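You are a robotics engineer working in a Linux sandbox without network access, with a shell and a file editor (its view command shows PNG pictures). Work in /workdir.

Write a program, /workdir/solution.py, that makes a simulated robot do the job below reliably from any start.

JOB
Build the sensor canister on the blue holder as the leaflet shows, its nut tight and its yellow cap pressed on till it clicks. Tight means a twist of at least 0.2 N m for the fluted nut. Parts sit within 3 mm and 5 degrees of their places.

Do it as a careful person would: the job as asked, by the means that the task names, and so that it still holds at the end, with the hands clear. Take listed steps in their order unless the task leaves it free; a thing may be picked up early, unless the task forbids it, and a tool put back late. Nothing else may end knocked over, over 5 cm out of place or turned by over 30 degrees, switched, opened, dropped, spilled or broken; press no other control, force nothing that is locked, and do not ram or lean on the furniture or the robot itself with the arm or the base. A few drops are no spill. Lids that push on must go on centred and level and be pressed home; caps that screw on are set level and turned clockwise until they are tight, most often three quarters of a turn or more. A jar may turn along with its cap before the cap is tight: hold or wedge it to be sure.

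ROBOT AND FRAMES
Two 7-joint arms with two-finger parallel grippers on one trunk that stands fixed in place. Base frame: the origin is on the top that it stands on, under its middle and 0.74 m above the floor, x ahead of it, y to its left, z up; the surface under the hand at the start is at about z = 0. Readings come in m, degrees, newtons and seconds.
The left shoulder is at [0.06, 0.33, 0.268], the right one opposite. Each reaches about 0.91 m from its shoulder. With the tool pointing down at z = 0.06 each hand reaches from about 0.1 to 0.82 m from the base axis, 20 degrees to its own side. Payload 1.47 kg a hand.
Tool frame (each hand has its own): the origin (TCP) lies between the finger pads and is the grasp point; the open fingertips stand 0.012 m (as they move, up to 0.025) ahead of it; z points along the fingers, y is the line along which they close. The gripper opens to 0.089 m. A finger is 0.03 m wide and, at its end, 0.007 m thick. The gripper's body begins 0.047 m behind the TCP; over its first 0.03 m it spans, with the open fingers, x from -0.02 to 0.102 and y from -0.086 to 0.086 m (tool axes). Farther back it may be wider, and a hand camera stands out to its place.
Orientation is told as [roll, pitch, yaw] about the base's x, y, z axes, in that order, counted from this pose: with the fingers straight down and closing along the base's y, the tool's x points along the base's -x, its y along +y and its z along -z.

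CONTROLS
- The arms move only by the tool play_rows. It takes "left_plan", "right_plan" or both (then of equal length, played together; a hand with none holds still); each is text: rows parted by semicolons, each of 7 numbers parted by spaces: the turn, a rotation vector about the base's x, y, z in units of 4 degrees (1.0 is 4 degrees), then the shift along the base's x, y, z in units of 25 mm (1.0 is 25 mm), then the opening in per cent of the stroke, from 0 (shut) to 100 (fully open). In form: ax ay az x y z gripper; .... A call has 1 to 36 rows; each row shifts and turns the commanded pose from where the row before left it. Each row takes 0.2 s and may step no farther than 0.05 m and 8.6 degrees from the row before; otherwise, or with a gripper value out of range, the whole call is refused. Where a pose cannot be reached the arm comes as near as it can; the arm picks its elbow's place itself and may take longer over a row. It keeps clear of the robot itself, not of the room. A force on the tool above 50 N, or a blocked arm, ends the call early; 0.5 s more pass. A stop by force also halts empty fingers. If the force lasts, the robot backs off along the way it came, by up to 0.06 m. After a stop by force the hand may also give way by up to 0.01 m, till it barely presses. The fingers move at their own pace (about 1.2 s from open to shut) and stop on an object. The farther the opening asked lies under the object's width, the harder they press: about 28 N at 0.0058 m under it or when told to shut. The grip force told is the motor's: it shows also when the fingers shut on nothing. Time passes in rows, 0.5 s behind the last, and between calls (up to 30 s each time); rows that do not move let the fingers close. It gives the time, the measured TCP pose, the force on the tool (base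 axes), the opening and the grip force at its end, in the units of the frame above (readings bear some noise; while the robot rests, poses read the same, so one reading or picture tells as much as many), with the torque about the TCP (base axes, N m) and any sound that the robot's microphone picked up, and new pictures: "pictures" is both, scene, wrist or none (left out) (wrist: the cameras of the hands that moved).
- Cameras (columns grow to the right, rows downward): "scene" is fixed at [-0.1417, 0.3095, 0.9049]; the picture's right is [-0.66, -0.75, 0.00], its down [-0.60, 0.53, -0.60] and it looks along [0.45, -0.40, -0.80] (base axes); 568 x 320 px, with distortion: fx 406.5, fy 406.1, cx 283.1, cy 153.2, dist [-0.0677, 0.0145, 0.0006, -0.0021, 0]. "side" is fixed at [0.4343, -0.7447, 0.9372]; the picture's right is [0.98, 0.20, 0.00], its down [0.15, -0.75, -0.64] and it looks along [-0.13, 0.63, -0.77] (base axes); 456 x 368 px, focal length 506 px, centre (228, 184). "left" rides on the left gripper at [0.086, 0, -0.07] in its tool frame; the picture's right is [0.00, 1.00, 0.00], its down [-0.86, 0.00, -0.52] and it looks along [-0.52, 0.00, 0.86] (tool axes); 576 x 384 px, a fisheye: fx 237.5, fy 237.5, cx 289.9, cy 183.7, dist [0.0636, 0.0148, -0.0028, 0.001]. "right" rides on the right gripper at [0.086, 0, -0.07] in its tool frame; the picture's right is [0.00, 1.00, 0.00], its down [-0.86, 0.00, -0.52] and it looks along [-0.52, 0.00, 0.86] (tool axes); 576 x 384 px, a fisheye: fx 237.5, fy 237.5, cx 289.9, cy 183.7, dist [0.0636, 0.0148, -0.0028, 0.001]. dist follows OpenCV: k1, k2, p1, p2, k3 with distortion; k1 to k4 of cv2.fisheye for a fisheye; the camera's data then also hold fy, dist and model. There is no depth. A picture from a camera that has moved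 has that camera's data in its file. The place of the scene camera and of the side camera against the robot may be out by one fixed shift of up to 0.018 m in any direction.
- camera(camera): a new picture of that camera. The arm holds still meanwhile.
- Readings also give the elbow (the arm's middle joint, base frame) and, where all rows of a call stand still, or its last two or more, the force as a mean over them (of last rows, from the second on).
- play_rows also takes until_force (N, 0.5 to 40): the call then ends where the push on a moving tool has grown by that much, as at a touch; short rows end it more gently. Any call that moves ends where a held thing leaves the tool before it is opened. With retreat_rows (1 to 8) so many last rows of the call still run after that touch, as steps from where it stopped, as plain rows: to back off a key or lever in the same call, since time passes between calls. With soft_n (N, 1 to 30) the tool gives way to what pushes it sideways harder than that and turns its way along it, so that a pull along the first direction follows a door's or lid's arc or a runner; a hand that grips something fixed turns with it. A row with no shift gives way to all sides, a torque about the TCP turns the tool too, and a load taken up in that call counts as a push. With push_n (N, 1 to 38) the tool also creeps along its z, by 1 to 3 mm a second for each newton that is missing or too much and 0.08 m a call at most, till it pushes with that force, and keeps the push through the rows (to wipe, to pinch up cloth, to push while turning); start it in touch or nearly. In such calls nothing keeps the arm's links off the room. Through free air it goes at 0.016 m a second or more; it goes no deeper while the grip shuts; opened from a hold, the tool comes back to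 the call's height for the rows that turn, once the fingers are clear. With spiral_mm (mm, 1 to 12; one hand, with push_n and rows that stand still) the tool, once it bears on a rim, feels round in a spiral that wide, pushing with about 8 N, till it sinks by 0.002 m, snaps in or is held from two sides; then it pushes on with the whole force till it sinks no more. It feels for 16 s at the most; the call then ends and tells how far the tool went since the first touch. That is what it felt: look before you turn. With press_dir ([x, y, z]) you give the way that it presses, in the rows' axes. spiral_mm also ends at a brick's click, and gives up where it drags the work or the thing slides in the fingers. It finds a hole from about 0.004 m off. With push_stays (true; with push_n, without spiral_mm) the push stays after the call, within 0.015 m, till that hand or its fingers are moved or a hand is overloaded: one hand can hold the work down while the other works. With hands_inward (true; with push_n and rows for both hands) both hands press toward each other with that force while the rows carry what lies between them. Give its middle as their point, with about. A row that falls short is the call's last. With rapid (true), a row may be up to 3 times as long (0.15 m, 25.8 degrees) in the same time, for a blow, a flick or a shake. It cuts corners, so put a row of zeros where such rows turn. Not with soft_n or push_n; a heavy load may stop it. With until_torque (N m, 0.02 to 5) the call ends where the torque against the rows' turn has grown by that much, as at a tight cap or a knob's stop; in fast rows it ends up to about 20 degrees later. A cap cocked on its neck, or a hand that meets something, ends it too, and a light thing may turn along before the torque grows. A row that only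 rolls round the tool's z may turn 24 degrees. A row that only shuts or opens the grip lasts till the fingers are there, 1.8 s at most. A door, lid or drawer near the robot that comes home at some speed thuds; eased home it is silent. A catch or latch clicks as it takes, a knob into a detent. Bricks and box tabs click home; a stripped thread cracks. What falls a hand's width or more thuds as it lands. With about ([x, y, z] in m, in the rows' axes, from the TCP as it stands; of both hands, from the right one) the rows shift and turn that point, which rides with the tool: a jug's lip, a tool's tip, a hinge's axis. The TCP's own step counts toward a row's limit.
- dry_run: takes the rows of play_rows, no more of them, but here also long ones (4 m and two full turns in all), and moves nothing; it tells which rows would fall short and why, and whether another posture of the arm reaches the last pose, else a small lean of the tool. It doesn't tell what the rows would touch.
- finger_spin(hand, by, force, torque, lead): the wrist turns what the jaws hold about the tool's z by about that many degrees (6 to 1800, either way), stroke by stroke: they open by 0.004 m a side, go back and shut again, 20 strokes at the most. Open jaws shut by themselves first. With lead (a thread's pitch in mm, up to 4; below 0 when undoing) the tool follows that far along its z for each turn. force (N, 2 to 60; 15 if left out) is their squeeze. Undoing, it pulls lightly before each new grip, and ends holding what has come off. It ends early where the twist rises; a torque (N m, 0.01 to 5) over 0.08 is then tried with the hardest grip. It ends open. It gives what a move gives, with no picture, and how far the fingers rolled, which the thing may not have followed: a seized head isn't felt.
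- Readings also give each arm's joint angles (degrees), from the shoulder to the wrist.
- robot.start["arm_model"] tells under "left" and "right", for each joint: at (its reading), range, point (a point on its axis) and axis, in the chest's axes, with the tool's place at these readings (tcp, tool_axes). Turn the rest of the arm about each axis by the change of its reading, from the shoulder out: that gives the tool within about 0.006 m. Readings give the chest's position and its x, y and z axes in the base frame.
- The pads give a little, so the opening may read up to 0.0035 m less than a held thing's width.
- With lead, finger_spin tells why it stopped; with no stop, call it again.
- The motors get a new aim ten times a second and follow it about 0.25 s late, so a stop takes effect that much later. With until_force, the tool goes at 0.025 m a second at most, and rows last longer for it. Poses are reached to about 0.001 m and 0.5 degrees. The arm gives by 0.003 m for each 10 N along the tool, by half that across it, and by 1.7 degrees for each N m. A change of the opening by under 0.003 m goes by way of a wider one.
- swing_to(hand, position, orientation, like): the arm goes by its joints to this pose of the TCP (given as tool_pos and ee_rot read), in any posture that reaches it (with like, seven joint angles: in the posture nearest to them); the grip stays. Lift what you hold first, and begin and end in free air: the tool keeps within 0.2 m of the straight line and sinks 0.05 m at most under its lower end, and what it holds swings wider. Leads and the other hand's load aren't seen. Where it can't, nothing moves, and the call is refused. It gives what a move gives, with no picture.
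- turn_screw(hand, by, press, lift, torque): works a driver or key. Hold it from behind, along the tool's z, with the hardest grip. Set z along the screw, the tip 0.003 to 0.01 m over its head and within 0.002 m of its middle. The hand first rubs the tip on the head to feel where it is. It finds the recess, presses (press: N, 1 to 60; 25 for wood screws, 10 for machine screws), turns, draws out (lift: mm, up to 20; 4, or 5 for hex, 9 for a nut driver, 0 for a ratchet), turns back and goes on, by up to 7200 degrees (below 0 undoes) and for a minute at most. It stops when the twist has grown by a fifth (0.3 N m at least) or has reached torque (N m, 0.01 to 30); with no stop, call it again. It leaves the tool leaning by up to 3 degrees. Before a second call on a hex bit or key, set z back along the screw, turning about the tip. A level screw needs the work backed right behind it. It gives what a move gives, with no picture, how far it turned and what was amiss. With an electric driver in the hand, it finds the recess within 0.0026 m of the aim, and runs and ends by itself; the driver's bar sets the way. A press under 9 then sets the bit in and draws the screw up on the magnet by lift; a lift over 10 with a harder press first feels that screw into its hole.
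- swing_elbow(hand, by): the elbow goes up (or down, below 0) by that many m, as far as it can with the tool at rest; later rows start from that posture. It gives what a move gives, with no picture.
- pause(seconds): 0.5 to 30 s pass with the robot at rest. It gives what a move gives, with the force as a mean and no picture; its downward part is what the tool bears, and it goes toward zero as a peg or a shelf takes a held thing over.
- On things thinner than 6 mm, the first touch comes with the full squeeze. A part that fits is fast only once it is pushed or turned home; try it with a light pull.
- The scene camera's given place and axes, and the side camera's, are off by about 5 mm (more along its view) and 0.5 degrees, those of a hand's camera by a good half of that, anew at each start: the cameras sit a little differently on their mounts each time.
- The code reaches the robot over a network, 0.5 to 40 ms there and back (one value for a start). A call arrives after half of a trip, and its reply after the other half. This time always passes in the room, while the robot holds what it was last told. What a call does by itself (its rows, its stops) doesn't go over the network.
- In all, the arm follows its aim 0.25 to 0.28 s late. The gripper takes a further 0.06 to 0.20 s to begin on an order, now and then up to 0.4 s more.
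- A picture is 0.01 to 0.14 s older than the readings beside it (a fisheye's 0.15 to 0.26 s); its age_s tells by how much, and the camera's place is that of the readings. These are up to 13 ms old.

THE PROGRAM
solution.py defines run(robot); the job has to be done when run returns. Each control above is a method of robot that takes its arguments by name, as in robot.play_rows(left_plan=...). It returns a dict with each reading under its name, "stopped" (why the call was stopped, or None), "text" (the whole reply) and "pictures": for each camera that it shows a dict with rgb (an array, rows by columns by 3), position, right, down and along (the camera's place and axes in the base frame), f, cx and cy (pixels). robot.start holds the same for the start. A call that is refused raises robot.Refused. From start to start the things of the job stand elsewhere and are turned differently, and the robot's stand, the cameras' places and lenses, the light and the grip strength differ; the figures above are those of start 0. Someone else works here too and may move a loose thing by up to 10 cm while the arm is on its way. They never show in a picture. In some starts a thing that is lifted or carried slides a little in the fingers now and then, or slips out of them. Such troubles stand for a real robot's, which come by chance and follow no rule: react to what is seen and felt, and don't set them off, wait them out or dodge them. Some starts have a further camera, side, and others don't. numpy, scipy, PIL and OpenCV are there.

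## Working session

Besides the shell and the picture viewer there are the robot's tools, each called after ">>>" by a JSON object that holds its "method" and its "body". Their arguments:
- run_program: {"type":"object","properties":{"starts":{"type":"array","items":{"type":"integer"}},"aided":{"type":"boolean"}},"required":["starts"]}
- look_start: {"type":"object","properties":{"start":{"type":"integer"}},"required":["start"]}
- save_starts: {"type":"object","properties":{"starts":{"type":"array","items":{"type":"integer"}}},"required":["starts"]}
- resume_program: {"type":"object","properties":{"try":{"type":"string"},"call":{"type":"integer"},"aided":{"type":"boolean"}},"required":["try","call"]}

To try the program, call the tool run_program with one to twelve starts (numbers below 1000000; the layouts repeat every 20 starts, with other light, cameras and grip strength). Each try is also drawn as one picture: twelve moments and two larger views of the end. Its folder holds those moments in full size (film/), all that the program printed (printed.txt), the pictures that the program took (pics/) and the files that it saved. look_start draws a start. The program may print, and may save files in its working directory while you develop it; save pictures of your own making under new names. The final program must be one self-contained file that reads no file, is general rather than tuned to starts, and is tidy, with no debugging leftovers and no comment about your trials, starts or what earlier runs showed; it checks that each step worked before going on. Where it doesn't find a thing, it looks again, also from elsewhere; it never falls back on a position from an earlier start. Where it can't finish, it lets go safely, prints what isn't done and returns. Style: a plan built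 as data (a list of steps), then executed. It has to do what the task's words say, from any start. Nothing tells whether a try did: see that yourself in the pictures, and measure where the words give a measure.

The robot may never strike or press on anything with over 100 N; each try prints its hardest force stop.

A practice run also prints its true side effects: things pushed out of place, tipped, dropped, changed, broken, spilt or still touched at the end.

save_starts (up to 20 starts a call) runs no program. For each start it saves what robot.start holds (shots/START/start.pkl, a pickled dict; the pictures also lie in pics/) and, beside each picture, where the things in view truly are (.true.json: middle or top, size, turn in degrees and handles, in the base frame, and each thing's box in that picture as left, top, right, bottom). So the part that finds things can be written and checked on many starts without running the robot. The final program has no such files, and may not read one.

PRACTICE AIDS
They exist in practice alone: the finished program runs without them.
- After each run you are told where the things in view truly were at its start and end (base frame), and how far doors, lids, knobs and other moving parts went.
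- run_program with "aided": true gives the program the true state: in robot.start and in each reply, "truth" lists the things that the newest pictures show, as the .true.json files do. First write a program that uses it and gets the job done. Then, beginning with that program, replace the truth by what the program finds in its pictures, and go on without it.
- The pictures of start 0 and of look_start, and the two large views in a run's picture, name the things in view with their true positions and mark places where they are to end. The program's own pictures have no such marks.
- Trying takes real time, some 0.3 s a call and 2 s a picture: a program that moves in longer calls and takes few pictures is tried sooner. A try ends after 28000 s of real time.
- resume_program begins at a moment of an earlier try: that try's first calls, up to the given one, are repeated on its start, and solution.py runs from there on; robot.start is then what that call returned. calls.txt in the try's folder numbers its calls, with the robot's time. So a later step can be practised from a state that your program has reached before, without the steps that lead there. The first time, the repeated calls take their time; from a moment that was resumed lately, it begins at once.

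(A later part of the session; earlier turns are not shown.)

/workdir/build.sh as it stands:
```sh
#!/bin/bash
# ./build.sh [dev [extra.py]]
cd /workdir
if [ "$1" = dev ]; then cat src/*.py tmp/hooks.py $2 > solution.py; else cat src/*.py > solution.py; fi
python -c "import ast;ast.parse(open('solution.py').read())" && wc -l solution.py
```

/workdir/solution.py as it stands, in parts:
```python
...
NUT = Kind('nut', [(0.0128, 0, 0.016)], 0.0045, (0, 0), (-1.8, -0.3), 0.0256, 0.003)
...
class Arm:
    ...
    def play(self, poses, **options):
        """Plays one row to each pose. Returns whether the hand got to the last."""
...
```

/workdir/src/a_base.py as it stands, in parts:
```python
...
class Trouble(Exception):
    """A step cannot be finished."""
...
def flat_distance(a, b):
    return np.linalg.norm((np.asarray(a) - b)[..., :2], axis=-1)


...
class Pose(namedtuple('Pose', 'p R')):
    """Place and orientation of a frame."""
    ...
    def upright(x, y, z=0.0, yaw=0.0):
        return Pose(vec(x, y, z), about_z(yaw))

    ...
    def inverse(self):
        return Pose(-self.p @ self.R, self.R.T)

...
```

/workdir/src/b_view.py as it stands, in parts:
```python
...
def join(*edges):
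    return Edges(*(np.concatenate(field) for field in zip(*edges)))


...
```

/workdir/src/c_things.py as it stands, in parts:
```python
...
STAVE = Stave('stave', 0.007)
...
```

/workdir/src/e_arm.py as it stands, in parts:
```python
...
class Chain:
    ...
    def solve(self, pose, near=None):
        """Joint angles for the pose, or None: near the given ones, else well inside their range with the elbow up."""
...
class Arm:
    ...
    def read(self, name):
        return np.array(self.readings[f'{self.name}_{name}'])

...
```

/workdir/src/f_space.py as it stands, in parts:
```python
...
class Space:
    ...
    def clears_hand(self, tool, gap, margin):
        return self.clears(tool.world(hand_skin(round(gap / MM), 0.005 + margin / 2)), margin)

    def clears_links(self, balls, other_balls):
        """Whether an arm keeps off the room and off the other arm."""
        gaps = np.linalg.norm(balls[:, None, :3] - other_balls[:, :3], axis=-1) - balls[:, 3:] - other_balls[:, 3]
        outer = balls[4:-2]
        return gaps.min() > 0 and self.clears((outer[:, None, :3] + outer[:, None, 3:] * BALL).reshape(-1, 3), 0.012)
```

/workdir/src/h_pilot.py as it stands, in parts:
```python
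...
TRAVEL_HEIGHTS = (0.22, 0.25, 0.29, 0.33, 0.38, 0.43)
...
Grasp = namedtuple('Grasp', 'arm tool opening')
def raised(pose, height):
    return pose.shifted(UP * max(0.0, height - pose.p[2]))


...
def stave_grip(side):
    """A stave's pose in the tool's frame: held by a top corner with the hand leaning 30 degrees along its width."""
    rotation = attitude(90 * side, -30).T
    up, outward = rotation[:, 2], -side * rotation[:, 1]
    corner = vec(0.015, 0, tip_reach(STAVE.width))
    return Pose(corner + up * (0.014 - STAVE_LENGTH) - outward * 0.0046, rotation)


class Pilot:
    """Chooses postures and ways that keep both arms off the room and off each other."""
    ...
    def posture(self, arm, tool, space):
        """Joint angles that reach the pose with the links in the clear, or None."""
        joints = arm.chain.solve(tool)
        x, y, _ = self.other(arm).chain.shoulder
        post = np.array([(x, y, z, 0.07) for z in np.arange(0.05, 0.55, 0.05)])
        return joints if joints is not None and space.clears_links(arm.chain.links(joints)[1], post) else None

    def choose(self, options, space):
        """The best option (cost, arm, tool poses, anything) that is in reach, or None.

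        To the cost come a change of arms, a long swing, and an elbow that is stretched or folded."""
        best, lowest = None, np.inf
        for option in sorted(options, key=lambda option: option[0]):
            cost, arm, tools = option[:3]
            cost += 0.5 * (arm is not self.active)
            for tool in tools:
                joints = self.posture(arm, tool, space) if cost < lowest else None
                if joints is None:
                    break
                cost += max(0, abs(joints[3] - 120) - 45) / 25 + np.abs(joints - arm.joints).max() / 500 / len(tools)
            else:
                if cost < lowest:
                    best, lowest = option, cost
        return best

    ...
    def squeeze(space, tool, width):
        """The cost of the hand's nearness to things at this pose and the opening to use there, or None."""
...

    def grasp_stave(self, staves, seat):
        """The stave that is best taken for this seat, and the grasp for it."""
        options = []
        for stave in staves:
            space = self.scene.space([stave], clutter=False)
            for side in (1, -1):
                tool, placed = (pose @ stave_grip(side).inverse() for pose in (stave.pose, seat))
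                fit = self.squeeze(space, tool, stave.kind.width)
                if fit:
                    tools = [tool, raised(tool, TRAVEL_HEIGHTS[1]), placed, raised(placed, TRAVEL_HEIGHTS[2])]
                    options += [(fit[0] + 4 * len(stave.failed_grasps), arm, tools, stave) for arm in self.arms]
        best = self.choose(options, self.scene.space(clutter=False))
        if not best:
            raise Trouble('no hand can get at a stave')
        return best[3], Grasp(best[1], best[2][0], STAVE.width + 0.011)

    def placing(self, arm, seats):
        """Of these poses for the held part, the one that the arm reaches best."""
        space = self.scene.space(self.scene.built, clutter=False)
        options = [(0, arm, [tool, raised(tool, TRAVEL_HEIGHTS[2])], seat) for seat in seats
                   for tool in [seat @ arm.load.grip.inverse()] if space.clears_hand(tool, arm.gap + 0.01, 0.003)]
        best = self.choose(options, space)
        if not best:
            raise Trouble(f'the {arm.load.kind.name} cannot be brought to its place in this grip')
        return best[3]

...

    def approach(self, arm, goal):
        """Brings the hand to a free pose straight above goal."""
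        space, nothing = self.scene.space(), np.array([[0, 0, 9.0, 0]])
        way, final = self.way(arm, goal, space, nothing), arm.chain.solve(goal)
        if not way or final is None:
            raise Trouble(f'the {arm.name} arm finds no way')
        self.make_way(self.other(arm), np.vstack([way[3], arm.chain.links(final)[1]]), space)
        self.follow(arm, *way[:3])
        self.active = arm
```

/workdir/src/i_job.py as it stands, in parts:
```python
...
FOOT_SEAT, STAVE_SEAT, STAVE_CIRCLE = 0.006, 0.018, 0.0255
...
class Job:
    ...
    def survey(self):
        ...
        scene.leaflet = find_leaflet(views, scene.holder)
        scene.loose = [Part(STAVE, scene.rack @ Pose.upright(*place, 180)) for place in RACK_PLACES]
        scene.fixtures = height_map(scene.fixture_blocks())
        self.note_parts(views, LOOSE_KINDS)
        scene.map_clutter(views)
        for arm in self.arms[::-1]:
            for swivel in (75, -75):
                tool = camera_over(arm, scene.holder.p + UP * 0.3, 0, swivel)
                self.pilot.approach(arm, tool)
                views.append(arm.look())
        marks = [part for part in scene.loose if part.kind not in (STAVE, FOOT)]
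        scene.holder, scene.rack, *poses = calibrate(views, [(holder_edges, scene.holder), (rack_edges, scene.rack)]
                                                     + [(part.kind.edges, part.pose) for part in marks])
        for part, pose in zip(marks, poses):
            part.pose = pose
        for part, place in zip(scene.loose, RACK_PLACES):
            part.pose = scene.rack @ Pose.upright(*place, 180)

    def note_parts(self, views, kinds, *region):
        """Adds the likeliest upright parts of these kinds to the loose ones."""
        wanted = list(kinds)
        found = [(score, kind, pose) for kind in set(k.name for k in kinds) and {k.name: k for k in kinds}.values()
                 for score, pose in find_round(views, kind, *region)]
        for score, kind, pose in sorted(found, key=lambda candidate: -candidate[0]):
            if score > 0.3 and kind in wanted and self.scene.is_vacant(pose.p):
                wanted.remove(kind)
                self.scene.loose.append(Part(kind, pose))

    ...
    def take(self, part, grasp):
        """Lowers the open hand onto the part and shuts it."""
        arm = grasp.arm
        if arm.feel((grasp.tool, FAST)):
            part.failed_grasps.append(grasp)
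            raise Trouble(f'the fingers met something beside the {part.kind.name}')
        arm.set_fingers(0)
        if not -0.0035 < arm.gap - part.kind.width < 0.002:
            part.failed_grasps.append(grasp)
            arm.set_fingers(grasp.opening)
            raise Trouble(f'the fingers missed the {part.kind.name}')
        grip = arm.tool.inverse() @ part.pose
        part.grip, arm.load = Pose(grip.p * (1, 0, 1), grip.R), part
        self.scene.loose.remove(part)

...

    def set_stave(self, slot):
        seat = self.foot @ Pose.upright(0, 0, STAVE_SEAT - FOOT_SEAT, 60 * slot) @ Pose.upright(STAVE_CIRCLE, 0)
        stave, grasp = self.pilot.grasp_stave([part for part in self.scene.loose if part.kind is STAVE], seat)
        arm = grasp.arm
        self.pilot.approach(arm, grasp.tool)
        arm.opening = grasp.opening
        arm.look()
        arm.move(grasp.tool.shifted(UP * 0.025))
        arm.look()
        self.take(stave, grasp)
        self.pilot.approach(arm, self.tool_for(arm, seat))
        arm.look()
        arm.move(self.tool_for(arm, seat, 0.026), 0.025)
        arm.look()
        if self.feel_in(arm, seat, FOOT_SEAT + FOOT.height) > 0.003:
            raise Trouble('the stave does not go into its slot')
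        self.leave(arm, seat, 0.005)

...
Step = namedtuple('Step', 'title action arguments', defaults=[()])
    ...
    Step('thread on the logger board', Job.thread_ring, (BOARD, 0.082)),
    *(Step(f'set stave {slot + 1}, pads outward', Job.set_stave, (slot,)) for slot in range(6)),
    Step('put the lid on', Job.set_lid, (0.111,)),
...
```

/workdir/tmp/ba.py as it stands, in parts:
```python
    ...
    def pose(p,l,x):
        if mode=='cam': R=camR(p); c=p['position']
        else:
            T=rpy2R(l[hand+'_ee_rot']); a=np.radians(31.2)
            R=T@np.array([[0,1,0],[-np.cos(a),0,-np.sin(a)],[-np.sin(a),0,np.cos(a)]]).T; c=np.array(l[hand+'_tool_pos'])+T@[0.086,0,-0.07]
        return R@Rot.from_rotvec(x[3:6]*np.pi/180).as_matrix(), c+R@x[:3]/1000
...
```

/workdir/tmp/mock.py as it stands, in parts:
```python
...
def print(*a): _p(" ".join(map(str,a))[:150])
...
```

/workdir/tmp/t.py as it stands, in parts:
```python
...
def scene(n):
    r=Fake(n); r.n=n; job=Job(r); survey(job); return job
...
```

```bash
cd /workdir; python - <<'EOF'
p='/workdir/src/h_pilot.py'; s=open(p).read()
a=s.index("    def grasp_stave("); b=s.index("    def placing(")
s=s[:a]+'''    def grasp_stave(self, staves, seats):
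        """The farthest stave that can be brought to one of the seats, the grasp for it and that seat."""
        def order(stave):
            return len(stave.failed_grasps), -min(flat_distance(stave.pose.p, arm.chain.shoulder) for arm in self.arms)

        for stave in sorted(staves, key=order):
            space, options = self.scene.space([stave], clutter=False), []
            for side in (1, -1):
                tool = stave.pose @ stave_grip(side).inverse()
                fit = self.squeeze(space, tool, STAVE.width)
                for arm, seat in product(self.arms, seats if fit else ()):
                    placed = seat @ stave_grip(side).inverse()
                    tools = [tool, raised(tool, TRAVEL_HEIGHTS[1]), placed, raised(placed, TRAVEL_HEIGHTS[2])]
                    options.append((fit[0], arm, tools, seat))
            best = self.choose(options, space)
            if best:
                return stave, Grasp(best[1], best[2][0], STAVE.width + 0.011), best[3]
        raise Trouble('no hand can get at a stave')

'''+s[b:]
s=s.replace("max(0, abs(joints[3] - 120) - 45) / 25","max(0, abs(joints[3] - 125) - 40) / 40")
s=s.replace("""        best, lowest = None, np.inf
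        for option in sorted(options, key=lambda option: option[0]):
            cost, arm, tools = option[:3]
            cost += 0.5 * (arm is not self.active)
            for tool in tools:
                joints = self.posture(arm, tool, space) if cost < lowest else None
                if joints is None:
                    break
""","""        best, lowest, postures = None, np.inf, {}
        for option in sorted(options, key=lambda option: option[0]):
            cost, arm, tools = option[:3]
            cost += 0.5 * (arm is not self.active)
            for tool in tools:
                key = arm.name, tool.p.tobytes(), tool.R.tobytes()
                if cost < lowest - 0.1 and key not in postures:
                    postures[key] = self.posture(arm, tool, space)
                joints = postures.get(key)
                if joints is None:
                    break
""")
open(p,'w').write(s)
p='/workdir/src/i_job.py'; s=open(p).read()
a=s.index("    def set_stave("); b=s.index("        arm = grasp.arm\n        self.pilot.approach(arm, grasp.tool)")
s=s[:a]+'''    def set_stave(self):
        slots = [self.foot @ Pose.upright(0, 0, STAVE_SEAT - FOOT_SEAT, yaw) @ Pose.upright(STAVE_CIRCLE, 0)
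                 for yaw in range(0, 360, 60)]
        free = [slot for slot in slots
                if not any(flat_distance(slot.p, part.pose.p) < 0.01 for part in self.scene.built)]
        stave, grasp, seat = self.pilot.grasp_stave([part for part in self.scene.loose if part.kind is STAVE], free)
'''+s[b:]
s=s.replace("*(Step(f'set stave {slot + 1}, pads outward', Job.set_stave, (slot,)) for slot in range(6)),","*(Step(f'set stave {number}, pads outward', Job.set_stave) for number in range(1, 7)),")
s=s.replace("""for kind in set(k.name for k in kinds) and {k.name: k for k in kinds}.values()""","for kind in {kind.name: kind for kind in kinds}.values()")
open(p,'w').write(s)
EOF
(python tmp/mock.py 0 1 2 3 4 5 6 7 8 9 > tmp/m1.txt & python tmp/mock.py 10 11 12 13 14 15 16 17 18 19 > tmp/m2.txt; wait); cat tmp/m1.txt tmp/m2.txt
```

```text
0 sim 455 cpu 17.2 Lfoo Ldis Ldis Lspa-8' Lbat Lboa Lsta Lsta ~r Rsta Rsta Rsta Rsta ~l Llid Lnut Lcap
put the nut on: the left arm finds no way
put the nut on: the left arm finds no way
put the nut on: the left arm finds no way
Not done: put the nut on; tighten the nut; press the cap on; stand clear
1 sim 323 cpu 28.2 ~r Rfoo Rdis Rdis Rspa Rbat Rboa Rsta Rsta Rsta Rsta Rsta Rsta Rlid+16
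2 sim 448 cpu 21.1 Lfoo Ldis ~r Rdis Rspa ~l Lbat ~r Lboa Lsta ~r Rsta ~l Rsta Rsta Rsta Rsta Rlid-24 ~l Lnut Lcap
3 sim 454 cpu 21.7 Lfoo Ldis Ldis Lspa' Lbat Lboa Lsta Lsta ~r Rsta Rsta Rsta Rsta Rlid-16 ~l Lnut-16 Lcap
4 sim 435 cpu 22.4 Lfoo ~r Rdis Rdis Rspa Rbat Rboa Rsta Rsta Rsta Rsta Rsta Rsta Rlid-8' Rnut Rcap-8
5 sim 475 cpu 27.2 ~r Lfoo Ldis ~r Ldis-8 Lspa ~r Rbat Rboa Rsta Rsta Rsta Rsta Rsta Rsta Rlid Rnut' Rcap-8'
6 sim 441 cpu 15.7 ~r Rfoo Rdis' Rdis Rspa Rbat Rboa Rsta Rsta Rsta Rsta Rsta Rsta Rlid Rnut Rcap'
7 sim 476 cpu 20.2 Lfoo Ldis ~r Rdis Rspa Rbat Rboa' Rsta Rsta Rsta Rsta Rsta Rsta Rlid Rnut Rcap
8 sim 465 cpu 18.8 Lfoo ~r Rdis Rdis Rspa Rbat Rboa Rsta Rsta Rsta Rsta Rsta Rsta Rlid Rnut ~l Lcap
9 sim 474 cpu 17.3 Lfoo Ldis-8' Ldis Lspa Lbat Lboa Lsta ~r Rsta ~l Rsta Rsta Rsta Rsta ~l Llid Lnut ~r Rcap
10 sim 445 cpu 23.3 Lfoo Ldis Ldis Lspa Lbat ~r Rboa Rsta Rsta Rsta Rsta Rsta Rsta Rlid Rnut ~l Lcap
11 sim 441 cpu 20.9 Lfoo Ldis ~r Ldis ~r ~r Rspa Rbat Rboa Rsta Rsta Rsta Rsta Rsta Rsta Rlid Rnut Rcap
12 sim 462 cpu 17.3 Lfoo ~r Rdis Rdis Rspa Rbat ~l Lboa ~r Rsta Rsta Rsta Rsta Rsta Rsta Rlid Rnut Rcap
13 sim 456 cpu 28.5 Lfoo Ldis ~r Rdis Rspa+8! Rbat Rboa Rsta Rsta Rsta Rsta Rsta Rsta ~l Llid ~r Lnut Lcap+16
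14 sim 456 cpu 28.0 ~r Rfoo Rdis Rdis Rspa Rbat Rboa Rsta Rsta Rsta Rsta Rsta Rsta ~l Llid' Lnut+24 Lcap-8
15 sim 437 cpu 21.1 Lfoo ~r Rdis Rdis Rspa Rbat Rboa Rsta Rsta Rsta Rsta Rsta Rsta ~l Llid ~r Lnut ~r Rcap ~l
16 sim 462 cpu 23.5 ~r Rfoo Rdis Rdis Rspa Rbat+8 Rboa Rsta Rsta Rsta Rsta Rsta Rsta ~l Llid ~r ~r Rnut-8 ~l Rcap
17 sim 437 cpu 17.3 ~r Rfoo Rdis Rdis Rspa Rbat Rboa Rsta Rsta Rsta Rsta Rsta Rsta ~l Llid Lnut ~r Rcap ~l
18 sim 431 cpu 17.3 Lfoo Ldis ~r Ldis-24 Lspa Lbat Lboa ~r Rsta Rsta Rsta Rsta Rsta Rsta Rlid Rnut ~l Lcap-8
19 sim 483 cpu 19.8 Lfoo Ldis ~r Rdis ~l Lspa Lbat Lboa Lsta Lsta Lsta Lsta Lsta Lsta ~r Rlid ~l ~l Lnut Lcap
```

```bash
cd /workdir; cat > tmp/mock2.py <<'EOF'
_way=Pilot.way
def way(self,arm,goal,space,avoid):
    r=_way(self,arm,goal,space,avoid)
    if r is None and avoid[0,2]>5:
        print(goal.p,goal.R[:,0],goal.R[:,2],arm.aim.p,arm.gap,arm.load)
        for height in TRAVEL_HEIGHTS:
            start, end = raised(arm.aim, height), raised(goal, height)
            first, last = arm.chain.solve(start, arm.joints), arm.chain.solve(end)
            if first is None or last is None: print(height,'ik',first is None,last is None); continue
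            print(height,first.round(),last.round(),''.join('L' if not space.clears_links(b,avoid) else 'H' if not space.clears_hand(t,arm.gap,0.004) else 'h' if not space.clears_hand(t,arm.gap,0.02) else '.' for t,b in map(arm.chain.links,np.linspace(first,last,30))))
        raise SystemExit
    return r
Pilot.way=way
EOF
python tmp/mock.py 1; rm tmp/mock2.py
```

```text
[ 0.21 -0.33  0.03] [ 0.26 -0.97  0.  ] [ 0.  0. -1.] [0.39 0.42 0.3 ] 0.0888 None
0.22 [-15. -27.   0. 131.  -0.  76.   0.] [77. 47.  0. 49. -0. 84.  2.] .............................H
0.25 [-15. -27.   0. 131.  -0.  76.   0.] [77. 50.  0. 39. -0. 91.  2.] .............................H
0.29 ik False True
0.33 ik False True
0.38 ik False True
0.43 ik False True
```

```bash
cd /workdir; python - <<'EOF'
p='/workdir/src/h_pilot.py'; s=open(p).read()
s=s.replace('''    def approach(self, arm, goal):
        """Brings the hand to a free pose straight above goal."""
''','''    def approach(self, arm, goal, opening=None):
        """Brings the hand to a free pose straight above goal; empty fingers take the opening by the next row."""
        if opening:
            arm.opening = opening
            if arm.gap > opening + 0.015:
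                arm.play([arm.aim])
''')
open(p,'w').write(s)
p='/workdir/src/i_job.py'; s=open(p).read()
s=s.replace("""            self.pilot.approach(arm, tool)
            arm.opening = opening
""","""            self.pilot.approach(arm, tool, opening)
""")
s=s.replace("""        self.pilot.approach(arm, grasp.tool)
        arm.opening = grasp.opening
""","""        self.pilot.approach(arm, grasp.tool, grasp.opening)
""")
s=s.replace("""        self.pilot.approach(arm, tool)
        arm.opening = NUT.width + 0.008
""","""        self.pilot.approach(arm, tool, NUT.width + 0.008)
""")
open(p,'w').write(s)
EOF
python tmp/mock.py 1; ./build.sh dev
```

```text
1 sim 434 cpu 20.2 ~r Rfoo Rdis Rdis Rspa Rbat Rboa Rsta Rsta Rsta Rsta Rsta Rsta Rlid+16 ~l Lnut ~r Lcap
1483 solution.py
```

>>> {"method": "run_program", "body": {"starts": [0,1,3,5,9,13,18,2], "aided": true}}

```text
start 0: the program ran to its end; ended at 216 s after 115 calls; force stops 0; side effects: can stave is still touched; picture: runs/015_start0/film.png
truly, at the start (base frame, m): canister foot middle [0.249, 0.117, 0.079], turned -76.0 degrees; ballast disc middle [0.44, -0.097, 0.006], turned -13.0 degrees; ballast disc middle [0.373, 0.219, 0.006], turned 161.0 degrees; nylon spacer middle [0.302, -0.057, 0.005], turned 74.0 degrees; ring battery middle [0.353, 0.287, 0.007], turned 125.0 degrees; logger board middle [0.469, -0.036, 0.006], turned 18.0 degrees; force stave middle [0.392, -0.2, 0.054], turned -90.0 degrees; force stave middle [0.392, -0.255, 0.054], turned -90.0 degrees; force stave middle [0.392, -0.31, 0.054], turned -90.0 degrees; force stave middle [0.452, -0.2, 0.054], turned -90.0 degrees; force stave middle [0.452, -0.255, 0.054], turned -90.0 degrees; force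 stave middle [0.452, -0.31, 0.054], turned -90.0 degrees; canister lid middle [0.275, -0.156, 0.012], turned 41.0 degrees; fluted nut middle [0.295, 0.027, 0.008], turned 121.0 degrees; marker cap middle [0.22, -0.243, 0.008], turned -171.0 degrees; thread cap middle [0.307, -0.703, 0.112], turned -90.0 degrees
truly, at the end (base frame, m): canister foot middle [0.357, -0.05, 0.085], turned -89.0 degrees; ballast disc middle [0.357, -0.05, 0.04], turned -15.0 degrees; ballast disc middle [0.357, -0.05, 0.052], turned 163.0 degrees; nylon spacer middle [0.357, -0.05, 0.063], turned 73.0 degrees; ring battery middle [0.357, -0.05, 0.075], turned 126.0 degrees; logger board middle [0.357, -0.051, 0.088], turned 17.0 degrees; force stave middle [0.392, -0.2, 0.054], turned -90.0 degrees; force stave middle [0.392, -0.255, 0.054], turned -90.0 degrees; force stave middle [0.392, -0.31, 0.054], turned -90.0 degrees; force stave middle [0.451, -0.199, 0.155], turned -90.0 degrees; force stave middle [0.452, -0.255, 0.054], turned -90.0 degrees; force stave middle [0.452, -0.31, 0.054], turned -90.0 degrees; canister lid middle [0.275, -0.156, 0.012], turned 41.0 degrees; fluted nut middle [0.295, 0.027, 0.008], turned 121.0 degrees; marker cap middle [0.22, -0.243, 0.008], turned -171.0 degrees; leaflet middle [0.617, -0.153, 0.133], turned -91.0 degrees
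set stave 1, pads outward: it found no way there; nothing moved

start 1: the program ran to its end; ended at 265 s after 140 calls; force stops 0; side effects: can stave is still touched; picture: runs/015_start1/film.png
truly, at the start (base frame, m): canister foot middle [0.223, 0.166, 0.079], turned -102.0 degrees; ballast disc middle [0.418, 0.145, 0.006], turned -162.0 degrees; ballast disc middle [0.414, 0.051, 0.006], turned -145.0 degrees; nylon spacer middle [0.249, 0.041, 0.005], turned -154.0 degrees; ring battery middle [0.307, 0.169, 0.007], turned -68.0 degrees; logger board middle [0.273, -0.03, 0.006], turned 29.0 degrees; force stave middle [0.392, -0.15, 0.054], turned -90.0 degrees; force stave middle [0.392, -0.205, 0.054], turned -90.0 degrees; force stave middle [0.392, -0.26, 0.054], turned -90.0 degrees; force stave middle [0.452, -0.15, 0.054], turned -90.0 degrees; force stave middle [0.452, -0.205, 0.054], turned -90.0 degrees; force stave middle [0.452, -0.26, 0.054], turned -90.0 degrees; canister lid middle [0.288, -0.308, 0.012], turned 151.0 degrees; fluted nut middle [0.208, -0.33, 0.008], turned 18.0 degrees; marker cap middle [0.232, -0.217, 0.008], turned 7.0 degrees; tennis ball middle [0.35, -0.439, 0.037], turned -75.0 degrees
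truly, at the end (base frame, m): canister foot middle [0.357, 0.0, 0.085], turned -148.0 degrees; ballast disc middle [0.357, 0.0, 0.04], turned -160.0 degrees; ballast disc middle [0.357, 0.0, 0.052], turned -143.0 degrees; nylon spacer middle [0.357, 0.0, 0.063], turned -154.0 degrees; ring battery middle [0.357, 0.0, 0.075], turned -70.0 degrees; logger board middle [0.357, 0.0, 0.088], turned 23.0 degrees; force stave middle [0.392, -0.15, 0.054], turned -90.0 degrees; force stave middle [0.392, -0.205, 0.054], turned -90.0 degrees; force stave middle [0.392, -0.26, 0.054], turned -90.0 degrees; force stave middle [0.345, -0.023, 0.082], turned -29.0 degrees; force stave middle [0.452, -0.205, 0.054], turned -90.0 degrees; force stave middle [0.452, -0.26, 0.054], turned -90.0 degrees; canister lid middle [0.288, -0.308, 0.012], turned 151.0 degrees; fluted nut middle [0.208, -0.33, 0.008], turned 18.0 degrees; marker cap middle [0.232, -0.217, 0.008], turned 7.0 degrees; leaflet middle [0.619, 0.044, 0.133], turned -91.0 degrees
set the foot into the holder: the foot slipped out of the fingers
set stave 1, pads outward: the stave does not go into its slot

start 3: the program ran to its end; ended at 240 s after 124 calls; force stops 0; side effects: can stave is still touched; picture: runs/015_start3/film.png
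truly, at the start (base frame, m): canister foot middle [0.415, 0.118, 0.079], turned -159.0 degrees; ballast disc middle [0.417, 0.0, 0.006], turned 49.0 degrees; ballast disc middle [0.279, 0.15, 0.006], turned 150.0 degrees; nylon spacer middle [0.419, -0.114, 0.005], turned 36.0 degrees; ring battery middle [0.349, 0.324, 0.007], turned -32.0 degrees; logger board middle [0.181, 0.033, 0.006], turned -18.0 degrees; force stave middle [0.392, -0.2, 0.054], turned -90.0 degrees; force stave middle [0.392, -0.255, 0.054], turned -90.0 degrees; force stave middle [0.392, -0.31, 0.054], turned -90.0 degrees; force stave middle [0.452, -0.2, 0.054], turned -90.0 degrees; force stave middle [0.452, -0.255, 0.054], turned -90.0 degrees; force stave middle [0.452, -0.31, 0.054], turned -90.0 degrees; canister lid middle [0.272, -0.394, 0.012], turned 141.0 degrees; fluted nut middle [0.085, -0.22, 0.008], turned -43.0 degrees; marker cap middle [0.192, -0.207, 0.008], turned -42.0 degrees; tennis ball middle [0.503, -0.421, 0.037], turned -82.0 degrees
truly, at the end (base frame, m): canister foot middle [0.357, -0.05, 0.085], turned 151.0 degrees; ballast disc middle [0.358, -0.051, 0.04], turned 50.0 degrees; ballast disc middle [0.357, -0.051, 0.052], turned 143.0 degrees; nylon spacer middle [0.357, -0.05, 0.063], turned 37.0 degrees; ring battery middle [0.357, -0.05, 0.075], turned -32.0 degrees; logger board middle [0.357, -0.05, 0.088], turned -20.0 degrees; force stave middle [0.392, -0.2, 0.054], turned -90.0 degrees; force stave middle [0.392, -0.255, 0.054], turned -90.0 degrees; force stave middle [0.392, -0.31, 0.054], turned -90.0 degrees; force stave middle [0.344, -0.028, 0.082], turned -149.0 degrees; force stave middle [0.452, -0.255, 0.054], turned -90.0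 degrees; force stave middle [0.452, -0.31, 0.054], turned -90.0 degrees; canister lid middle [0.272, -0.394, 0.012], turned 141.0 degrees; fluted nut middle [0.085, -0.22, 0.008], turned -43.0 degrees; marker cap middle [0.192, -0.207, 0.008], turned -42.0 degrees; leaflet middle [0.612, -0.01, 0.133], turned -91.0 degrees
set stave 1, pads outward: the stave does not go into its slot

start 5: the program ran to its end; ended at 65 s after 26 calls; force stops 0; side effects: none; picture: runs/015_start5/film.png
truly, at the start (base frame, m): canister foot middle [0.11, -0.201, 0.079], turned 115.0 degrees; ballast disc middle [0.192, -0.015, 0.006], turned -54.0 degrees; ballast disc middle [0.285, -0.325, 0.006], turned 136.0 degrees; nylon spacer middle [0.247, 0.104, 0.005], turned -107.0 degrees; ring battery middle [0.484, -0.315, 0.007], turned 90.0 degrees; logger board middle [0.275, -0.042, 0.006], turned -5.0 degrees; force stave middle [0.56, -0.288, 0.054], turned -45.0 degrees; force stave middle [0.599, -0.327, 0.054], turned -45.0 degrees; force stave middle [0.638, -0.366, 0.054], turned -45.0 degrees; force stave middle [0.602, -0.246, 0.054], turned -45.0 degrees; force stave middle [0.641, -0.285, 0.054], turned -45.0 degrees; force stave middle [0.68, -0.324, 0.054], turned -45.0 degrees; canister lid middle [0.493, -0.585, 0.012], turned -96.0 degrees; fluted nut middle [0.405, -0.297, 0.008], turned -58.0 degrees; marker cap middle [0.506, -0.206, 0.008], turned -74.0 degrees; leaflet middle [0.626, -0.01, 0.133], turned -45.0 degrees
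truly, at the end (base frame, m): canister foot middle [0.11, -0.201, 0.079], turned 115.0 degrees; ballast disc middle [0.192, -0.015, 0.006], turned -54.0 degrees; ballast disc middle [0.285, -0.325, 0.006], turned 136.0 degrees; nylon spacer middle [0.247, 0.104, 0.005], turned -107.0 degrees; ring battery middle [0.484, -0.315, 0.007], turned 90.0 degrees; logger board middle [0.275, -0.042, 0.006], turned -5.0 degrees; force stave middle [0.56, -0.288, 0.054], turned -45.0 degrees; force stave middle [0.599, -0.327, 0.054], turned -45.0 degrees; force stave middle [0.638, -0.366, 0.054], turned -45.0 degrees; force stave middle [0.602, -0.246, 0.054], turned -45.0 degrees; force stave middle [0.641, -0.285, 0.054], turned -45.0 degrees; force stave middle [0.68, -0.324, 0.054], turned -45.0 degrees; canister lid middle [0.493, -0.585, 0.012], turned -96.0 degrees; fluted nut middle [0.405, -0.297, 0.008], turned -58.0 degrees; marker cap middle [0.506, -0.206, 0.008], turned -74.0 degrees; leaflet middle [0.626, -0.01, 0.133], turned -45.0 degrees
set the foot into the holder: it found no way there; nothing moved
set the foot into the holder: it found no way there; nothing moved
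set the foot into the holder: it found no way there; nothing moved
Not done: set the foot into the holder; thread on the first ballast disc; thread on the second ballast disc; thread on the spacer; thread on the battery; thread on the logger board; set stave 1, pads outward; set stave 2, pads outward; set stave 3, pads outward; set stave 4, pads outward; set stave 5, pads outward; set stave 6, pads outward; put the lid on; put the nut on; tighten the nut; press the cap on; stand clear

start 9: the program ran to its end; ended at 221 s after 115 calls; force stops 0; side effects: can stave is still touched; picture: runs/015_start9/film.png
truly, at the start (base frame, m): canister foot middle [0.162, 0.047, 0.079], turned 105.0 degrees; ballast disc middle [0.365, -0.108, 0.006], turned -130.0 degrees; ballast disc middle [0.12, -0.096, 0.006], turned -114.0 degrees; nylon spacer middle [0.392, 0.01, 0.005], turned 114.0 degrees; ring battery middle [0.301, 0.062, 0.007], turned -72.0 degrees; logger board middle [0.223, -0.085, 0.006], turned -132.0 degrees; force stave middle [0.342, -0.25, 0.054], turned -90.0 degrees; force stave middle [0.342, -0.305, 0.054], turned -90.0 degrees; force stave middle [0.342, -0.36, 0.054], turned -90.0 degrees; force stave middle [0.402, -0.25, 0.054], turned -90.0 degrees; force stave middle [0.402, -0.305, 0.054], turned -90.0 degrees; force stave middle [0.402, -0.36, 0.054], turned -90.0 degrees; canister lid middle [0.228, -0.26, 0.012], turned -172.0 degrees; fluted nut middle [0.195, -0.152, 0.008], turned 167.0 degrees; marker cap middle [0.452, -0.213, 0.008], turned -62.0 degrees; leaflet middle [0.586, -0.1, 0.133], turned -90.0 degrees
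truly, at the end (base frame, m): canister foot middle [0.307, -0.1, 0.085], turned 90.0 degrees; ballast disc middle [0.307, -0.1, 0.04], turned -130.0 degrees; ballast disc middle [0.306, -0.1, 0.052], turned -116.0 degrees; nylon spacer middle [0.306, -0.1, 0.063], turned 109.0 degrees; ring battery middle [0.307, -0.101, 0.075], turned -71.0 degrees; logger board middle [0.307, -0.1, 0.088], turned -132.0 degrees; force stave middle [0.342, -0.25, 0.054], turned -90.0 degrees; force stave middle [0.342, -0.305, 0.054], turned -90.0 degrees; force stave middle [0.342, -0.36, 0.054], turned -90.0 degrees; force stave middle [0.402, -0.251, 0.156], turned -89.0 degrees; force stave middle [0.402, -0.305, 0.054], turned -90.0 degrees; force stave middle [0.402, -0.36, 0.054], turned -90.0 degrees; canister lid middle [0.228, -0.26, 0.012], turned -172.0 degrees; fluted nut middle [0.195, -0.152, 0.008], turned 167.0 degrees; marker cap middle [0.452, -0.213, 0.008], turned -62.0 degrees; leaflet middle [0.586, -0.1, 0.133], turned -90.0 degrees
set stave 1, pads outward: it found no way there; nothing moved

start 13: the program ran to its end; ended at 468 s after 261 calls; force stops 0; side effects: none; picture: runs/015_start13/film.png
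truly, at the start (base frame, m): canister foot middle [0.253, 0.077, 0.079], turned -41.0 degrees; ballast disc middle [0.409, 0.162, 0.006], turned 143.0 degrees; ballast disc middle [0.207, 0.231, 0.006], turned 155.0 degrees; nylon spacer middle [0.407, -0.268, 0.005], turned 24.0 degrees; ring battery middle [0.176, -0.055, 0.007], turned -145.0 degrees; logger board middle [0.388, -0.126, 0.006], turned 150.0 degrees; force stave middle [0.292, -0.25, 0.054], turned -90.0 degrees; force stave middle [0.292, -0.305, 0.054], turned -90.0 degrees; force stave middle [0.292, -0.36, 0.054], turned -90.0 degrees; force stave middle [0.352, -0.25, 0.054], turned -90.0 degrees; force stave middle [0.352, -0.305, 0.054], turned -90.0 degrees; force stave middle [0.352, -0.36, 0.054], turned -90.0 degrees; canister lid middle [0.152, -0.149, 0.012], turned -102.0 degrees; fluted nut middle [0.217, -0.322, 0.008], turned 132.0 degrees; marker cap middle [0.195, -0.388, 0.008], turned 159.0 degrees; tennis ball middle [0.287, -0.557, 0.037], turned -113.0 degrees
truly, at the end (base frame, m): canister foot middle [0.257, -0.1, 0.085], turned -90.0 degrees; ballast disc middle [0.257, -0.1, 0.04], turned 140.0 degrees; ballast disc middle [0.257, -0.1, 0.052], turned 152.0 degrees; nylon spacer middle [0.407, -0.268, 0.005], turned 24.0 degrees; ring battery middle [0.176, -0.055, 0.007], turned -145.0 degrees; logger board middle [0.388, -0.126, 0.006], turned 150.0 degrees; force stave middle [0.292, -0.25, 0.054], turned -90.0 degrees; force stave middle [0.292, -0.305, 0.054], turned -90.0 degrees; force stave middle [0.292, -0.36, 0.054], turned -90.0 degrees; force stave middle [0.352, -0.25, 0.054], turned -90.0 degrees; force stave middle [0.352, -0.305, 0.054],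 turned -90.0 degrees; force stave middle [0.352, -0.36, 0.054], turned -90.0 degrees; canister lid middle [0.152, -0.149, 0.012], turned -102.0 degrees; fluted nut middle [0.217, -0.322, 0.008], turned 132.0 degrees; marker cap middle [0.195, -0.388, 0.008], turned 159.0 degrees; leaflet middle [0.536, -0.1, 0.133], turned -90.0 degrees
thread on the second ballast disc: the right arm was stopped on its way
thread on the spacer: the spacer cannot be got hold of
thread on the spacer: the spacer cannot be got hold of
thread on the spacer: the spacer cannot be got hold of
Not done: thread on the spacer; thread on the battery; thread on the logger board; set stave 1, pads outward; set stave 2, pads outward; set stave 3, pads outward; set stave 4, pads outward; set stave 5, pads outward; set stave 6, pads outward; put the lid on; put the nut on; tighten the nut; press the cap on; stand clear

start 18: the program ran to its end; ended at 117 s after 53 calls; force stops 0; side effects: none; picture: runs/015_start18/film.png
truly, at the start (base frame, m): canister foot middle [0.149, 0.114, 0.079], turned -35.0 degrees; ballast disc middle [0.303, 0.003, 0.006], turned 122.0 degrees; ballast disc middle [0.07, -0.215, 0.006], turned -86.0 degrees; nylon spacer middle [0.279, 0.076, 0.005], turned 132.0 degrees; ring battery middle [0.241, -0.204, 0.007], turned -89.0 degrees; logger board middle [0.191, -0.099, 0.006], turned 30.0 degrees; force stave middle [0.489, -0.218, 0.054], turned -45.0 degrees; force stave middle [0.528, -0.257, 0.054], turned -45.0 degrees; force stave middle [0.567, -0.295, 0.054], turned -45.0 degrees; force stave middle [0.532, -0.175, 0.054], turned -45.0 degrees; force stave middle [0.571, -0.214, 0.054], turned -45.0 degrees; force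 stave middle [0.61, -0.253, 0.054], turned -45.0 degrees; canister lid middle [0.375, -0.464, 0.012], turned -87.0 degrees; fluted nut middle [0.318, -0.238, 0.008], turned -73.0 degrees; marker cap middle [0.276, -0.153, 0.008], turned 23.0 degrees; leaflet middle [0.56, -0.002, 0.133], turned -47.0 degrees
truly, at the end (base frame, m): canister foot middle [0.359, -0.136, 0.085], turned -45.0 degrees; ballast disc middle [0.358, -0.136, 0.04], turned 121.0 degrees; ballast disc middle [0.07, -0.215, 0.006], turned -86.0 degrees; nylon spacer middle [0.279, 0.076, 0.005], turned 132.0 degrees; ring battery middle [0.241, -0.204, 0.007], turned -89.0 degrees; logger board middle [0.191, -0.099, 0.006], turned 30.0 degrees; force stave middle [0.489, -0.218, 0.054], turned -45.0 degrees; force stave middle [0.528, -0.257, 0.054], turned -45.0 degrees; force stave middle [0.567, -0.295, 0.054], turned -45.0 degrees; force stave middle [0.532, -0.175, 0.054], turned -45.0 degrees; force stave middle [0.571, -0.214, 0.054], turned -45.0 degrees; force stave middle [0.61, -0.253, 0.054], turned -45.0 degrees; canister lid middle [0.375, -0.464, 0.012], turned -87.0 degrees; fluted nut middle [0.318, -0.238, 0.008], turned -73.0 degrees; marker cap middle [0.276, -0.153, 0.008], turned 23.0 degrees; leaflet middle [0.56, -0.002, 0.133], turned -47.0 degrees
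thread on the second ballast disc: it found no way there; nothing moved
thread on the second ballast disc: it found no way there; nothing moved
thread on the second ballast disc: it found no way there; nothing moved
Not done: thread on the second ballast disc; thread on the spacer; thread on the battery; thread on the logger board; set stave 1, pads outward; set stave 2, pads outward; set stave 3, pads outward; set stave 4, pads outward; set stave 5, pads outward; set stave 6, pads outward; put the lid on; put the nut on; tighten the nut; press the cap on; stand clear

start 2: the program ran to its end; ended at 253 s after 138 calls; force stops 0; side effects: none; picture: runs/015_start2/film.png
truly, at the start (base frame, m): canister foot middle [0.209, -0.03, 0.079], turned -70.0 degrees; ballast disc middle [0.364, 0.076, 0.006], turned 13.0 degrees; ballast disc middle [0.291, 0.215, 0.006], turned -37.0 degrees; nylon spacer middle [0.183, 0.127, 0.005], turned -40.0 degrees; ring battery middle [0.532, 0.192, 0.007], turned -3.0 degrees; logger board middle [0.372, -0.073, 0.006], turned 118.0 degrees; force stave middle [0.342, -0.25, 0.054], turned -90.0 degrees; force stave middle [0.342, -0.305, 0.054], turned -90.0 degrees; force stave middle [0.342, -0.36, 0.054], turned -90.0 degrees; force stave middle [0.402, -0.25, 0.054], turned -90.0 degrees; force stave middle [0.402, -0.305, 0.054], turned -90.0 degrees; force stave middle [0.402, -0.36, 0.054], turned -90.0 degrees; canister lid middle [0.229, -0.415, 0.012], turned 28.0 degrees; fluted nut middle [0.209, -0.225, 0.008], turned 119.0 degrees; marker cap middle [0.427, -0.161, 0.008], turned -110.0 degrees; leaflet middle [0.574, -0.095, 0.133], turned -89.0 degrees
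truly, at the end (base frame, m): canister foot middle [0.307, -0.1, 0.085], turned -88.0 degrees; ballast disc middle [0.306, -0.1, 0.04], turned 14.0 degrees; ballast disc middle [0.307, -0.1, 0.052], turned -34.0 degrees; nylon spacer middle [0.307, -0.1, 0.063], turned -38.0 degrees; ring battery middle [0.532, 0.192, 0.007], turned -3.0 degrees; logger board middle [0.372, -0.073, 0.006], turned 118.0 degrees; force stave middle [0.342, -0.25, 0.054], turned -90.0 degrees; force stave middle [0.342, -0.305, 0.054], turned -90.0 degrees; force stave middle [0.342, -0.36, 0.054], turned -90.0 degrees; force stave middle [0.402, -0.25, 0.054], turned -90.0 degrees; force stave middle [0.402, -0.305, 0.054], turned -90.0 degrees; force stave middle [0.402, -0.36, 0.054], turned -90.0 degrees; canister lid middle [0.229, -0.415, 0.012], turned 28.0 degrees; fluted nut middle [0.209, -0.225, 0.008], turned 119.0 degrees; marker cap middle [0.427, -0.161, 0.008], turned -110.0 degrees
thread on the second ballast disc: the ballast disc slipped out of the fingers
thread on the second ballast disc: the right arm was stopped on its way
thread on the battery: the battery is not to be found
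thread on the battery: the battery is not to be found
thread on the battery: the battery is not to be found
Not done: thread on the battery; thread on the logger board; set stave 1, pads outward; set stave 2, pads outward; set stave 3, pads outward; set stave 4, pads outward; set stave 5, pads outward; set stave 6, pads outward; put the lid on; put the nut on; tighten the nut; press the cap on; stand clear
```

```bash
cd /workdir; for n in 1 2 13; do echo "--- $n"; grep -n -B2 -A3 '^!!' runs/015_start$n/log.txt | cut -c1-420 | head -30; done; grep -h held runs/015_start*/log.txt | awk '{print $3,$7,$8,$9,"t"$11,$13,$14}' | paste - - - | column -t
```

```text
--- 1
33-#29 t78.5 w170 r set_foot/approach/follow/move p 221.9 164.9 220.8 err -0.5 -0.3 0.8 | 0.0 0.0 0.1 F 0.2 -0.1 -0.9 Tz 0.01 gap 7.9 J 67 10 5 106 -1 64 -92
34-#30 t79.7 w172 r set_foot/approach/follow/swing p 318.0 72.7 222.5 err -39.0 72.6 2.5 | -0.2 -0.5 20.2 F 8.0 -4.9 1.3 Tz 0.01 gap 0.2 J 59 2 -1 116 -1 62 -79 stopped (right hand): the held thing left the tool; the commanded pose is now the measured one
35:!! Trouble('the foot slipped out of the fingers')
36-== set the foot into the holder cpu 28
37-#31 t82.3 w177 r set_foot/fetch/loose_part/look_round/approach/follow/swing p 415.5 -443.6 335.1 err -0.3 -0.8 0.3 | -0.1 -0.3 -0.2 F -0.2 -0.6 0.8 Tz 0.01 gap 0.2 J -18 -37 -0 139 -0 58 0
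38-#32 t83.1 w182 r set_foot/fetch/loose_part/look_round p 415.9 -443.1 334.7 err 0.1 -0.3 -0.1 | -0.1 -0.2 -0.0 F 0.8 0.2 -0.2 Tz -0.05 gap 0.2 J -18 -37 0 139 -0 58 0
--
170-   held force stave truth-belief (tool axes) -0.2 -0.2 -0.1 tilt 1 yaw -29.0 -119.2
171-#140 t265.0 w716 r set_stave/feel_in/feel p 349.1 -24.2 147.5 err 0.3 -0.0 18.1 | 0.0 -0.1 -0.2 F -0.2 0.0 -0.4 Tz 0.02 gap 7.2 J 23 7 10 124 28 66 48 stopped in row 10 (right hand): the force on the tool changed by as much as was asked; the commanded pose now lies on the row's line, as far along as the tool got
172:!! Trouble('the stave does not go into its slot')
--- 2
71-#59 t126.5 w282 r thread_ring/bring_over_rod/fetch/take/set_fingers p 291.1 214.8 26.7 err -0.1 0.3 0.4 | 0.0 0.0 -0.2 F -0.3 -0.1 0.7 Tz -0.01 gap 36.3 J 64 38 3 98 -3 44 -6
72-#60 t128.9 w288 r thread_ring/bring_over_rod/approach/follow/move p 291.4 215.7 220.6 err 0.2 1.2 0.6 | 0.0 0.0 -0.2 F -0.8 -0.6 -1.0 Tz 0.03 gap 28.6 J 65 24 3 86 -1 70 -7 heard: thud
73:!! Trouble('the ballast disc slipped out of the fingers')
74-== thread on the second ballast disc cpu 29
75-#61 t129.9 w290 r thread_ring/bring_over_rod/fetch/loose_part/look_round/approach/follow/swing p 298.8 211.2 223.0 err -117.0 654.0 -111.8 | -10.9 18.9 90.6 F 3.1 -1.1 2.5 Tz 0.01 gap 0.0 J 64 24 3 87 -2 69 -7 stopped (right hand): the held thing left the tool; the commanded pose is now the measured one
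76:!! Trouble('the right arm was stopped on its way')
77-== thread on the second ballast disc cpu 29
78-#62 t132.6 w295 r thread_ring/bring_over_rod/fetch/loose_part/look_round/approach/follow/swing p 415.5 -443.3 334.7 err -0.3 -0.5 -0.1 | -0.1 -0.2 0.2 F -0.3 0.3 -0.5 Tz -0.02 gap 0.0 J -17 -37 -0 139 -0 58 0
79-#63 t133.3 w298 r thread_ring/bring_over_rod/fetch/loose_part/look_round p 415.9 -442.6 334.8 err 0.1 0.2 -0.0 | -0.0 -0.1 0.3 F -1.6 -0.1 -0.5 Tz -0.01 gap 0.0 J -17 -37 -0 139 -0 58 0
--
137-#113 t219.7 w560 r thread_ring/bring_over_rod/fetch/loose_part/look_round/approach/follow/swing p 203.8 -156.9 346.2 err -0.0 -1.0 0.1 | 0.2 -0.1 -0.1 F 0.4 0.2 -0.2 Tz -0.03 gap 33.8 J 50 -59 0 143 0 86 -0
138-#114 t220.4 w565 r thread_ring/bring_over_rod/fetch/loose_part/look_round p 204.0 -156.9 346.2 err 0.2 -1.0 0.1 | 0.1 0.0 -0.1 F 0.1 0.2 0.7 Tz 0.00 gap 33.8 J 50 -59 0 143 0 86 -0
139:!! Trouble('the battery is not to be found')
140-== thread on the battery cpu 36
141-#115 t224.0 w575 r thread_ring/bring_over_rod/fetch/loose_part/look_round/approach/follow/swing p 415.7 -442.2 335.3 err -0.1 0.6 0.5 | -0.1 -0.1 -0.1 F -0.8 0.7 -1.1 Tz -0.03 gap 33.8 J -17 -37 -0 138 -0 58 0
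142-#116 t224.8 w581 r thread_ring/bring_over_rod/fetch/loose_part/look_round p 415.6 -442.2 335.1 err -0.2 0.6 0.3 | -0.1 -0.1 -0.1 F 0.1 -0.5 0.9 Tz 0.00 gap 33.8 J -17 -37 -0 138 -0 58 0
--
151-#125 t236.4 w626 r thread_ring/bring_over_rod/fetch/loose_part/look_round/approach/follow/swing p 203.5 -156.3 345.7 err -0.3 -0.4 -0.4 | 0.1 -0.2 0.0 F 0.6 0.0 -0.4 Tz 0.01 gap 33.8 J 50 -60 0 143 0 86 -0
152-#126 t237.1 w630 r thread_ring/bring_over_rod/fetch/loose_part/look_round p 203.7 -156.3 345.8 err -0.1 -0.4 -0.3 | 0.2 -0.1 0.0 F -0.1 -0.7 0.6 Tz 0.01 gap 33.8 J 50 -59 0 143 0 86 -0
153:!! Trouble('the battery is not to be found')
154-== thread on the battery cpu 38
155-#127 t240.4 w638 r thread_ring/bring_over_rod/fetch/loose_part/look_round/approach/follow/swing p 415.8 -442.4 334.6 err 0.0 0.4 -0.2 | -0.0 -0.1 0.1 F 0.7 -0.3 -0.3 Tz -0.01 gap 33.8 J -17 -37 -0 139 -0 58 0
156-#128 t241.1 w644 r thread_ring/bring_over_rod/fetch/loose_part/look_round p 416.0 -442.5 334.8 err 0.2 0.3 -0.0 | 0.1 -0.1 0.1 F 0.2 -0.5 0.0 Tz -0.04 gap 33.8 J -17 -37 -1 139 -0 58 0
--
165-#137 t252.0 w687 r thread_ring/bring_over_rod/fetch/loose_part/look_round/approach/follow/swing p 203.8 -155.6 345.9 err -0.0 0.3 -0.2 | 0.2 -0.3 0.0 F 0.0 0.3 -0.2 Tz -0.03 gap 33.8 J 50 -59 0 143 0 86 -0
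166-#138 t252.7 w691 r thread_ring/bring_over_rod/fetch/loose_part/look_round p 203.9 -155.5 346.1 err 0.1 0.4 -0.0 | 0.2 -0.1 -0.0 F 0.1 -0.7 0.2 Tz 0.02 gap 33.8 J 50 -59 0 143 0 86 -0
167:!! Trouble('the battery is not to be found')
--- 13
65-    likeness thread_ring/bring_over_rod/fetch/sight 0.82
66-#55 t123.6 w270 r thread_ring/bring_over_rod/fetch/move p 206.4 230.9 190.6 err 0.3 -0.4 134.3 | 0.0 0.0 -0.2 F 0.0 0.7 1.2 Tz 0.02 gap 49.8 J 75 23 0 93 0 64 90 right hand out of reach, approached as far as the arm can: row 3 (row 3: the arm would meet the other arm; short by 0.032 m and 0.0 degrees)
67:!! Trouble('the right arm was stopped on its way')
68-== thread on the second ballast disc cpu 28
69-#56 t125.5 w272 r thread_ring/bring_over_rod/fetch/approach/follow/move p 206.4 228.2 220.6 err 0.0 -2.7 0.6 | 0.1 -0.0 0.0 F 0.9 0.5 0.2 Tz -0.02 gap 49.8 J 75 21 0 91 0 68 90
70-#57 t127.2 w275 r thread_ring/bring_over_rod/fetch/approach/follow/swing p 206.3 231.6 219.8 err 0.2 0.3 -0.2 | 0.1 -0.0 -0.0 F 0.7 0.1 -0.3 Tz 0.00 gap 49.8 J 76 22 -1 90 0 68 135
--
149-#125 t247.4 w629 r thread_ring/bring_over_rod/fetch p 401.6 -266.9 57.6 err -1.1 0.9 0.7 | -0.1 0.1 -0.1 F -0.1 -0.6 -1.1 Tz 0.00 gap 32.2 J 10 1 -1 147 5 40 -160
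150-    likeness thread_ring/bring_over_rod/fetch/sight 0.0
151:!! Trouble('the spacer cannot be got hold of')
152-== thread on the spacer cpu 39
153-#126 t249.7 w635 r thread_ring/bring_over_rod/fetch/loose_part/look_round/approach/follow/move p 403.1 -268.8 221.1 err 0.4 -1.0 1.1 | -0.1 0.0 -0.1 F -0.2 -0.3 0.3 Tz 0.03 gap 32.2 J 10 -17 -2 134 3 70 -158
154-#127 t253.5 w646 r thread_ring/bring_over_rod/fetch/loose_part/look_round/approach/follow/swing p 416.1 -442.5 334.4 err 0.3 0.3 -0.4 | 0.1 -0.1 -0.1 F -0.8 -0.2 1.0 Tz 0.01 gap 32.2 J -18 -37 0 139 0 58 0
--
227-#193 t356.5 w936 r thread_ring/bring_over_rod/fetch p 403.1 -268.1 56.4 err 0.4 -0.6 -0.5 | -0.2 0.1 -0.1 F -0.3 0.2 0.5 Tz 0.03 gap 32.2 J 11 1 -2 147 5 40 -160
228-    likeness thread_ring/bring_over_rod/fetch/sight 0.0
229:!! Trouble('the spacer cannot be got hold of')
230-== thread on the spacer cpu 48
231-#194 t358.8 w938 r thread_ring/bring_over_rod/fetch/loose_part/look_round/approach/follow/move p 400.3 -268.5 220.4 err -2.4 -1.0 0.4 | -0.1 -0.1 -0.1 F -0.1 -1.1 -0.2 Tz -0.02 gap 32.2 J 11 -18 -2 135 3 70 -157
232-#195 t362.6 w943 r thread_ring/bring_over_rod/fetch/loose_part/look_round/approach/follow/swing p 415.5 -442.6 334.7 err -0.3 0.2 -0.1 | -0.3 0.1 -0.1 F -0.2 -0.9 -0.5 Tz 0.00 gap 32.2 J -18 -37 1 139 0 58 -0
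--
305-#261 t468.2 w1165 r thread_ring/bring_over_rod/fetch p 402.5 -267.2 56.9 err 0.2 0.3 0.0 | -0.1 -0.1 -0.1 F 0.3 -0.3 0.0 Tz 0.02 gap 32.2 J 11 1 -2 147 5 39 -160
306-    likeness thread_ring/bring_over_rod/fetch/sight 0.0
307:!! Trouble('the spacer cannot be got hold of')bash: column: command not found
```

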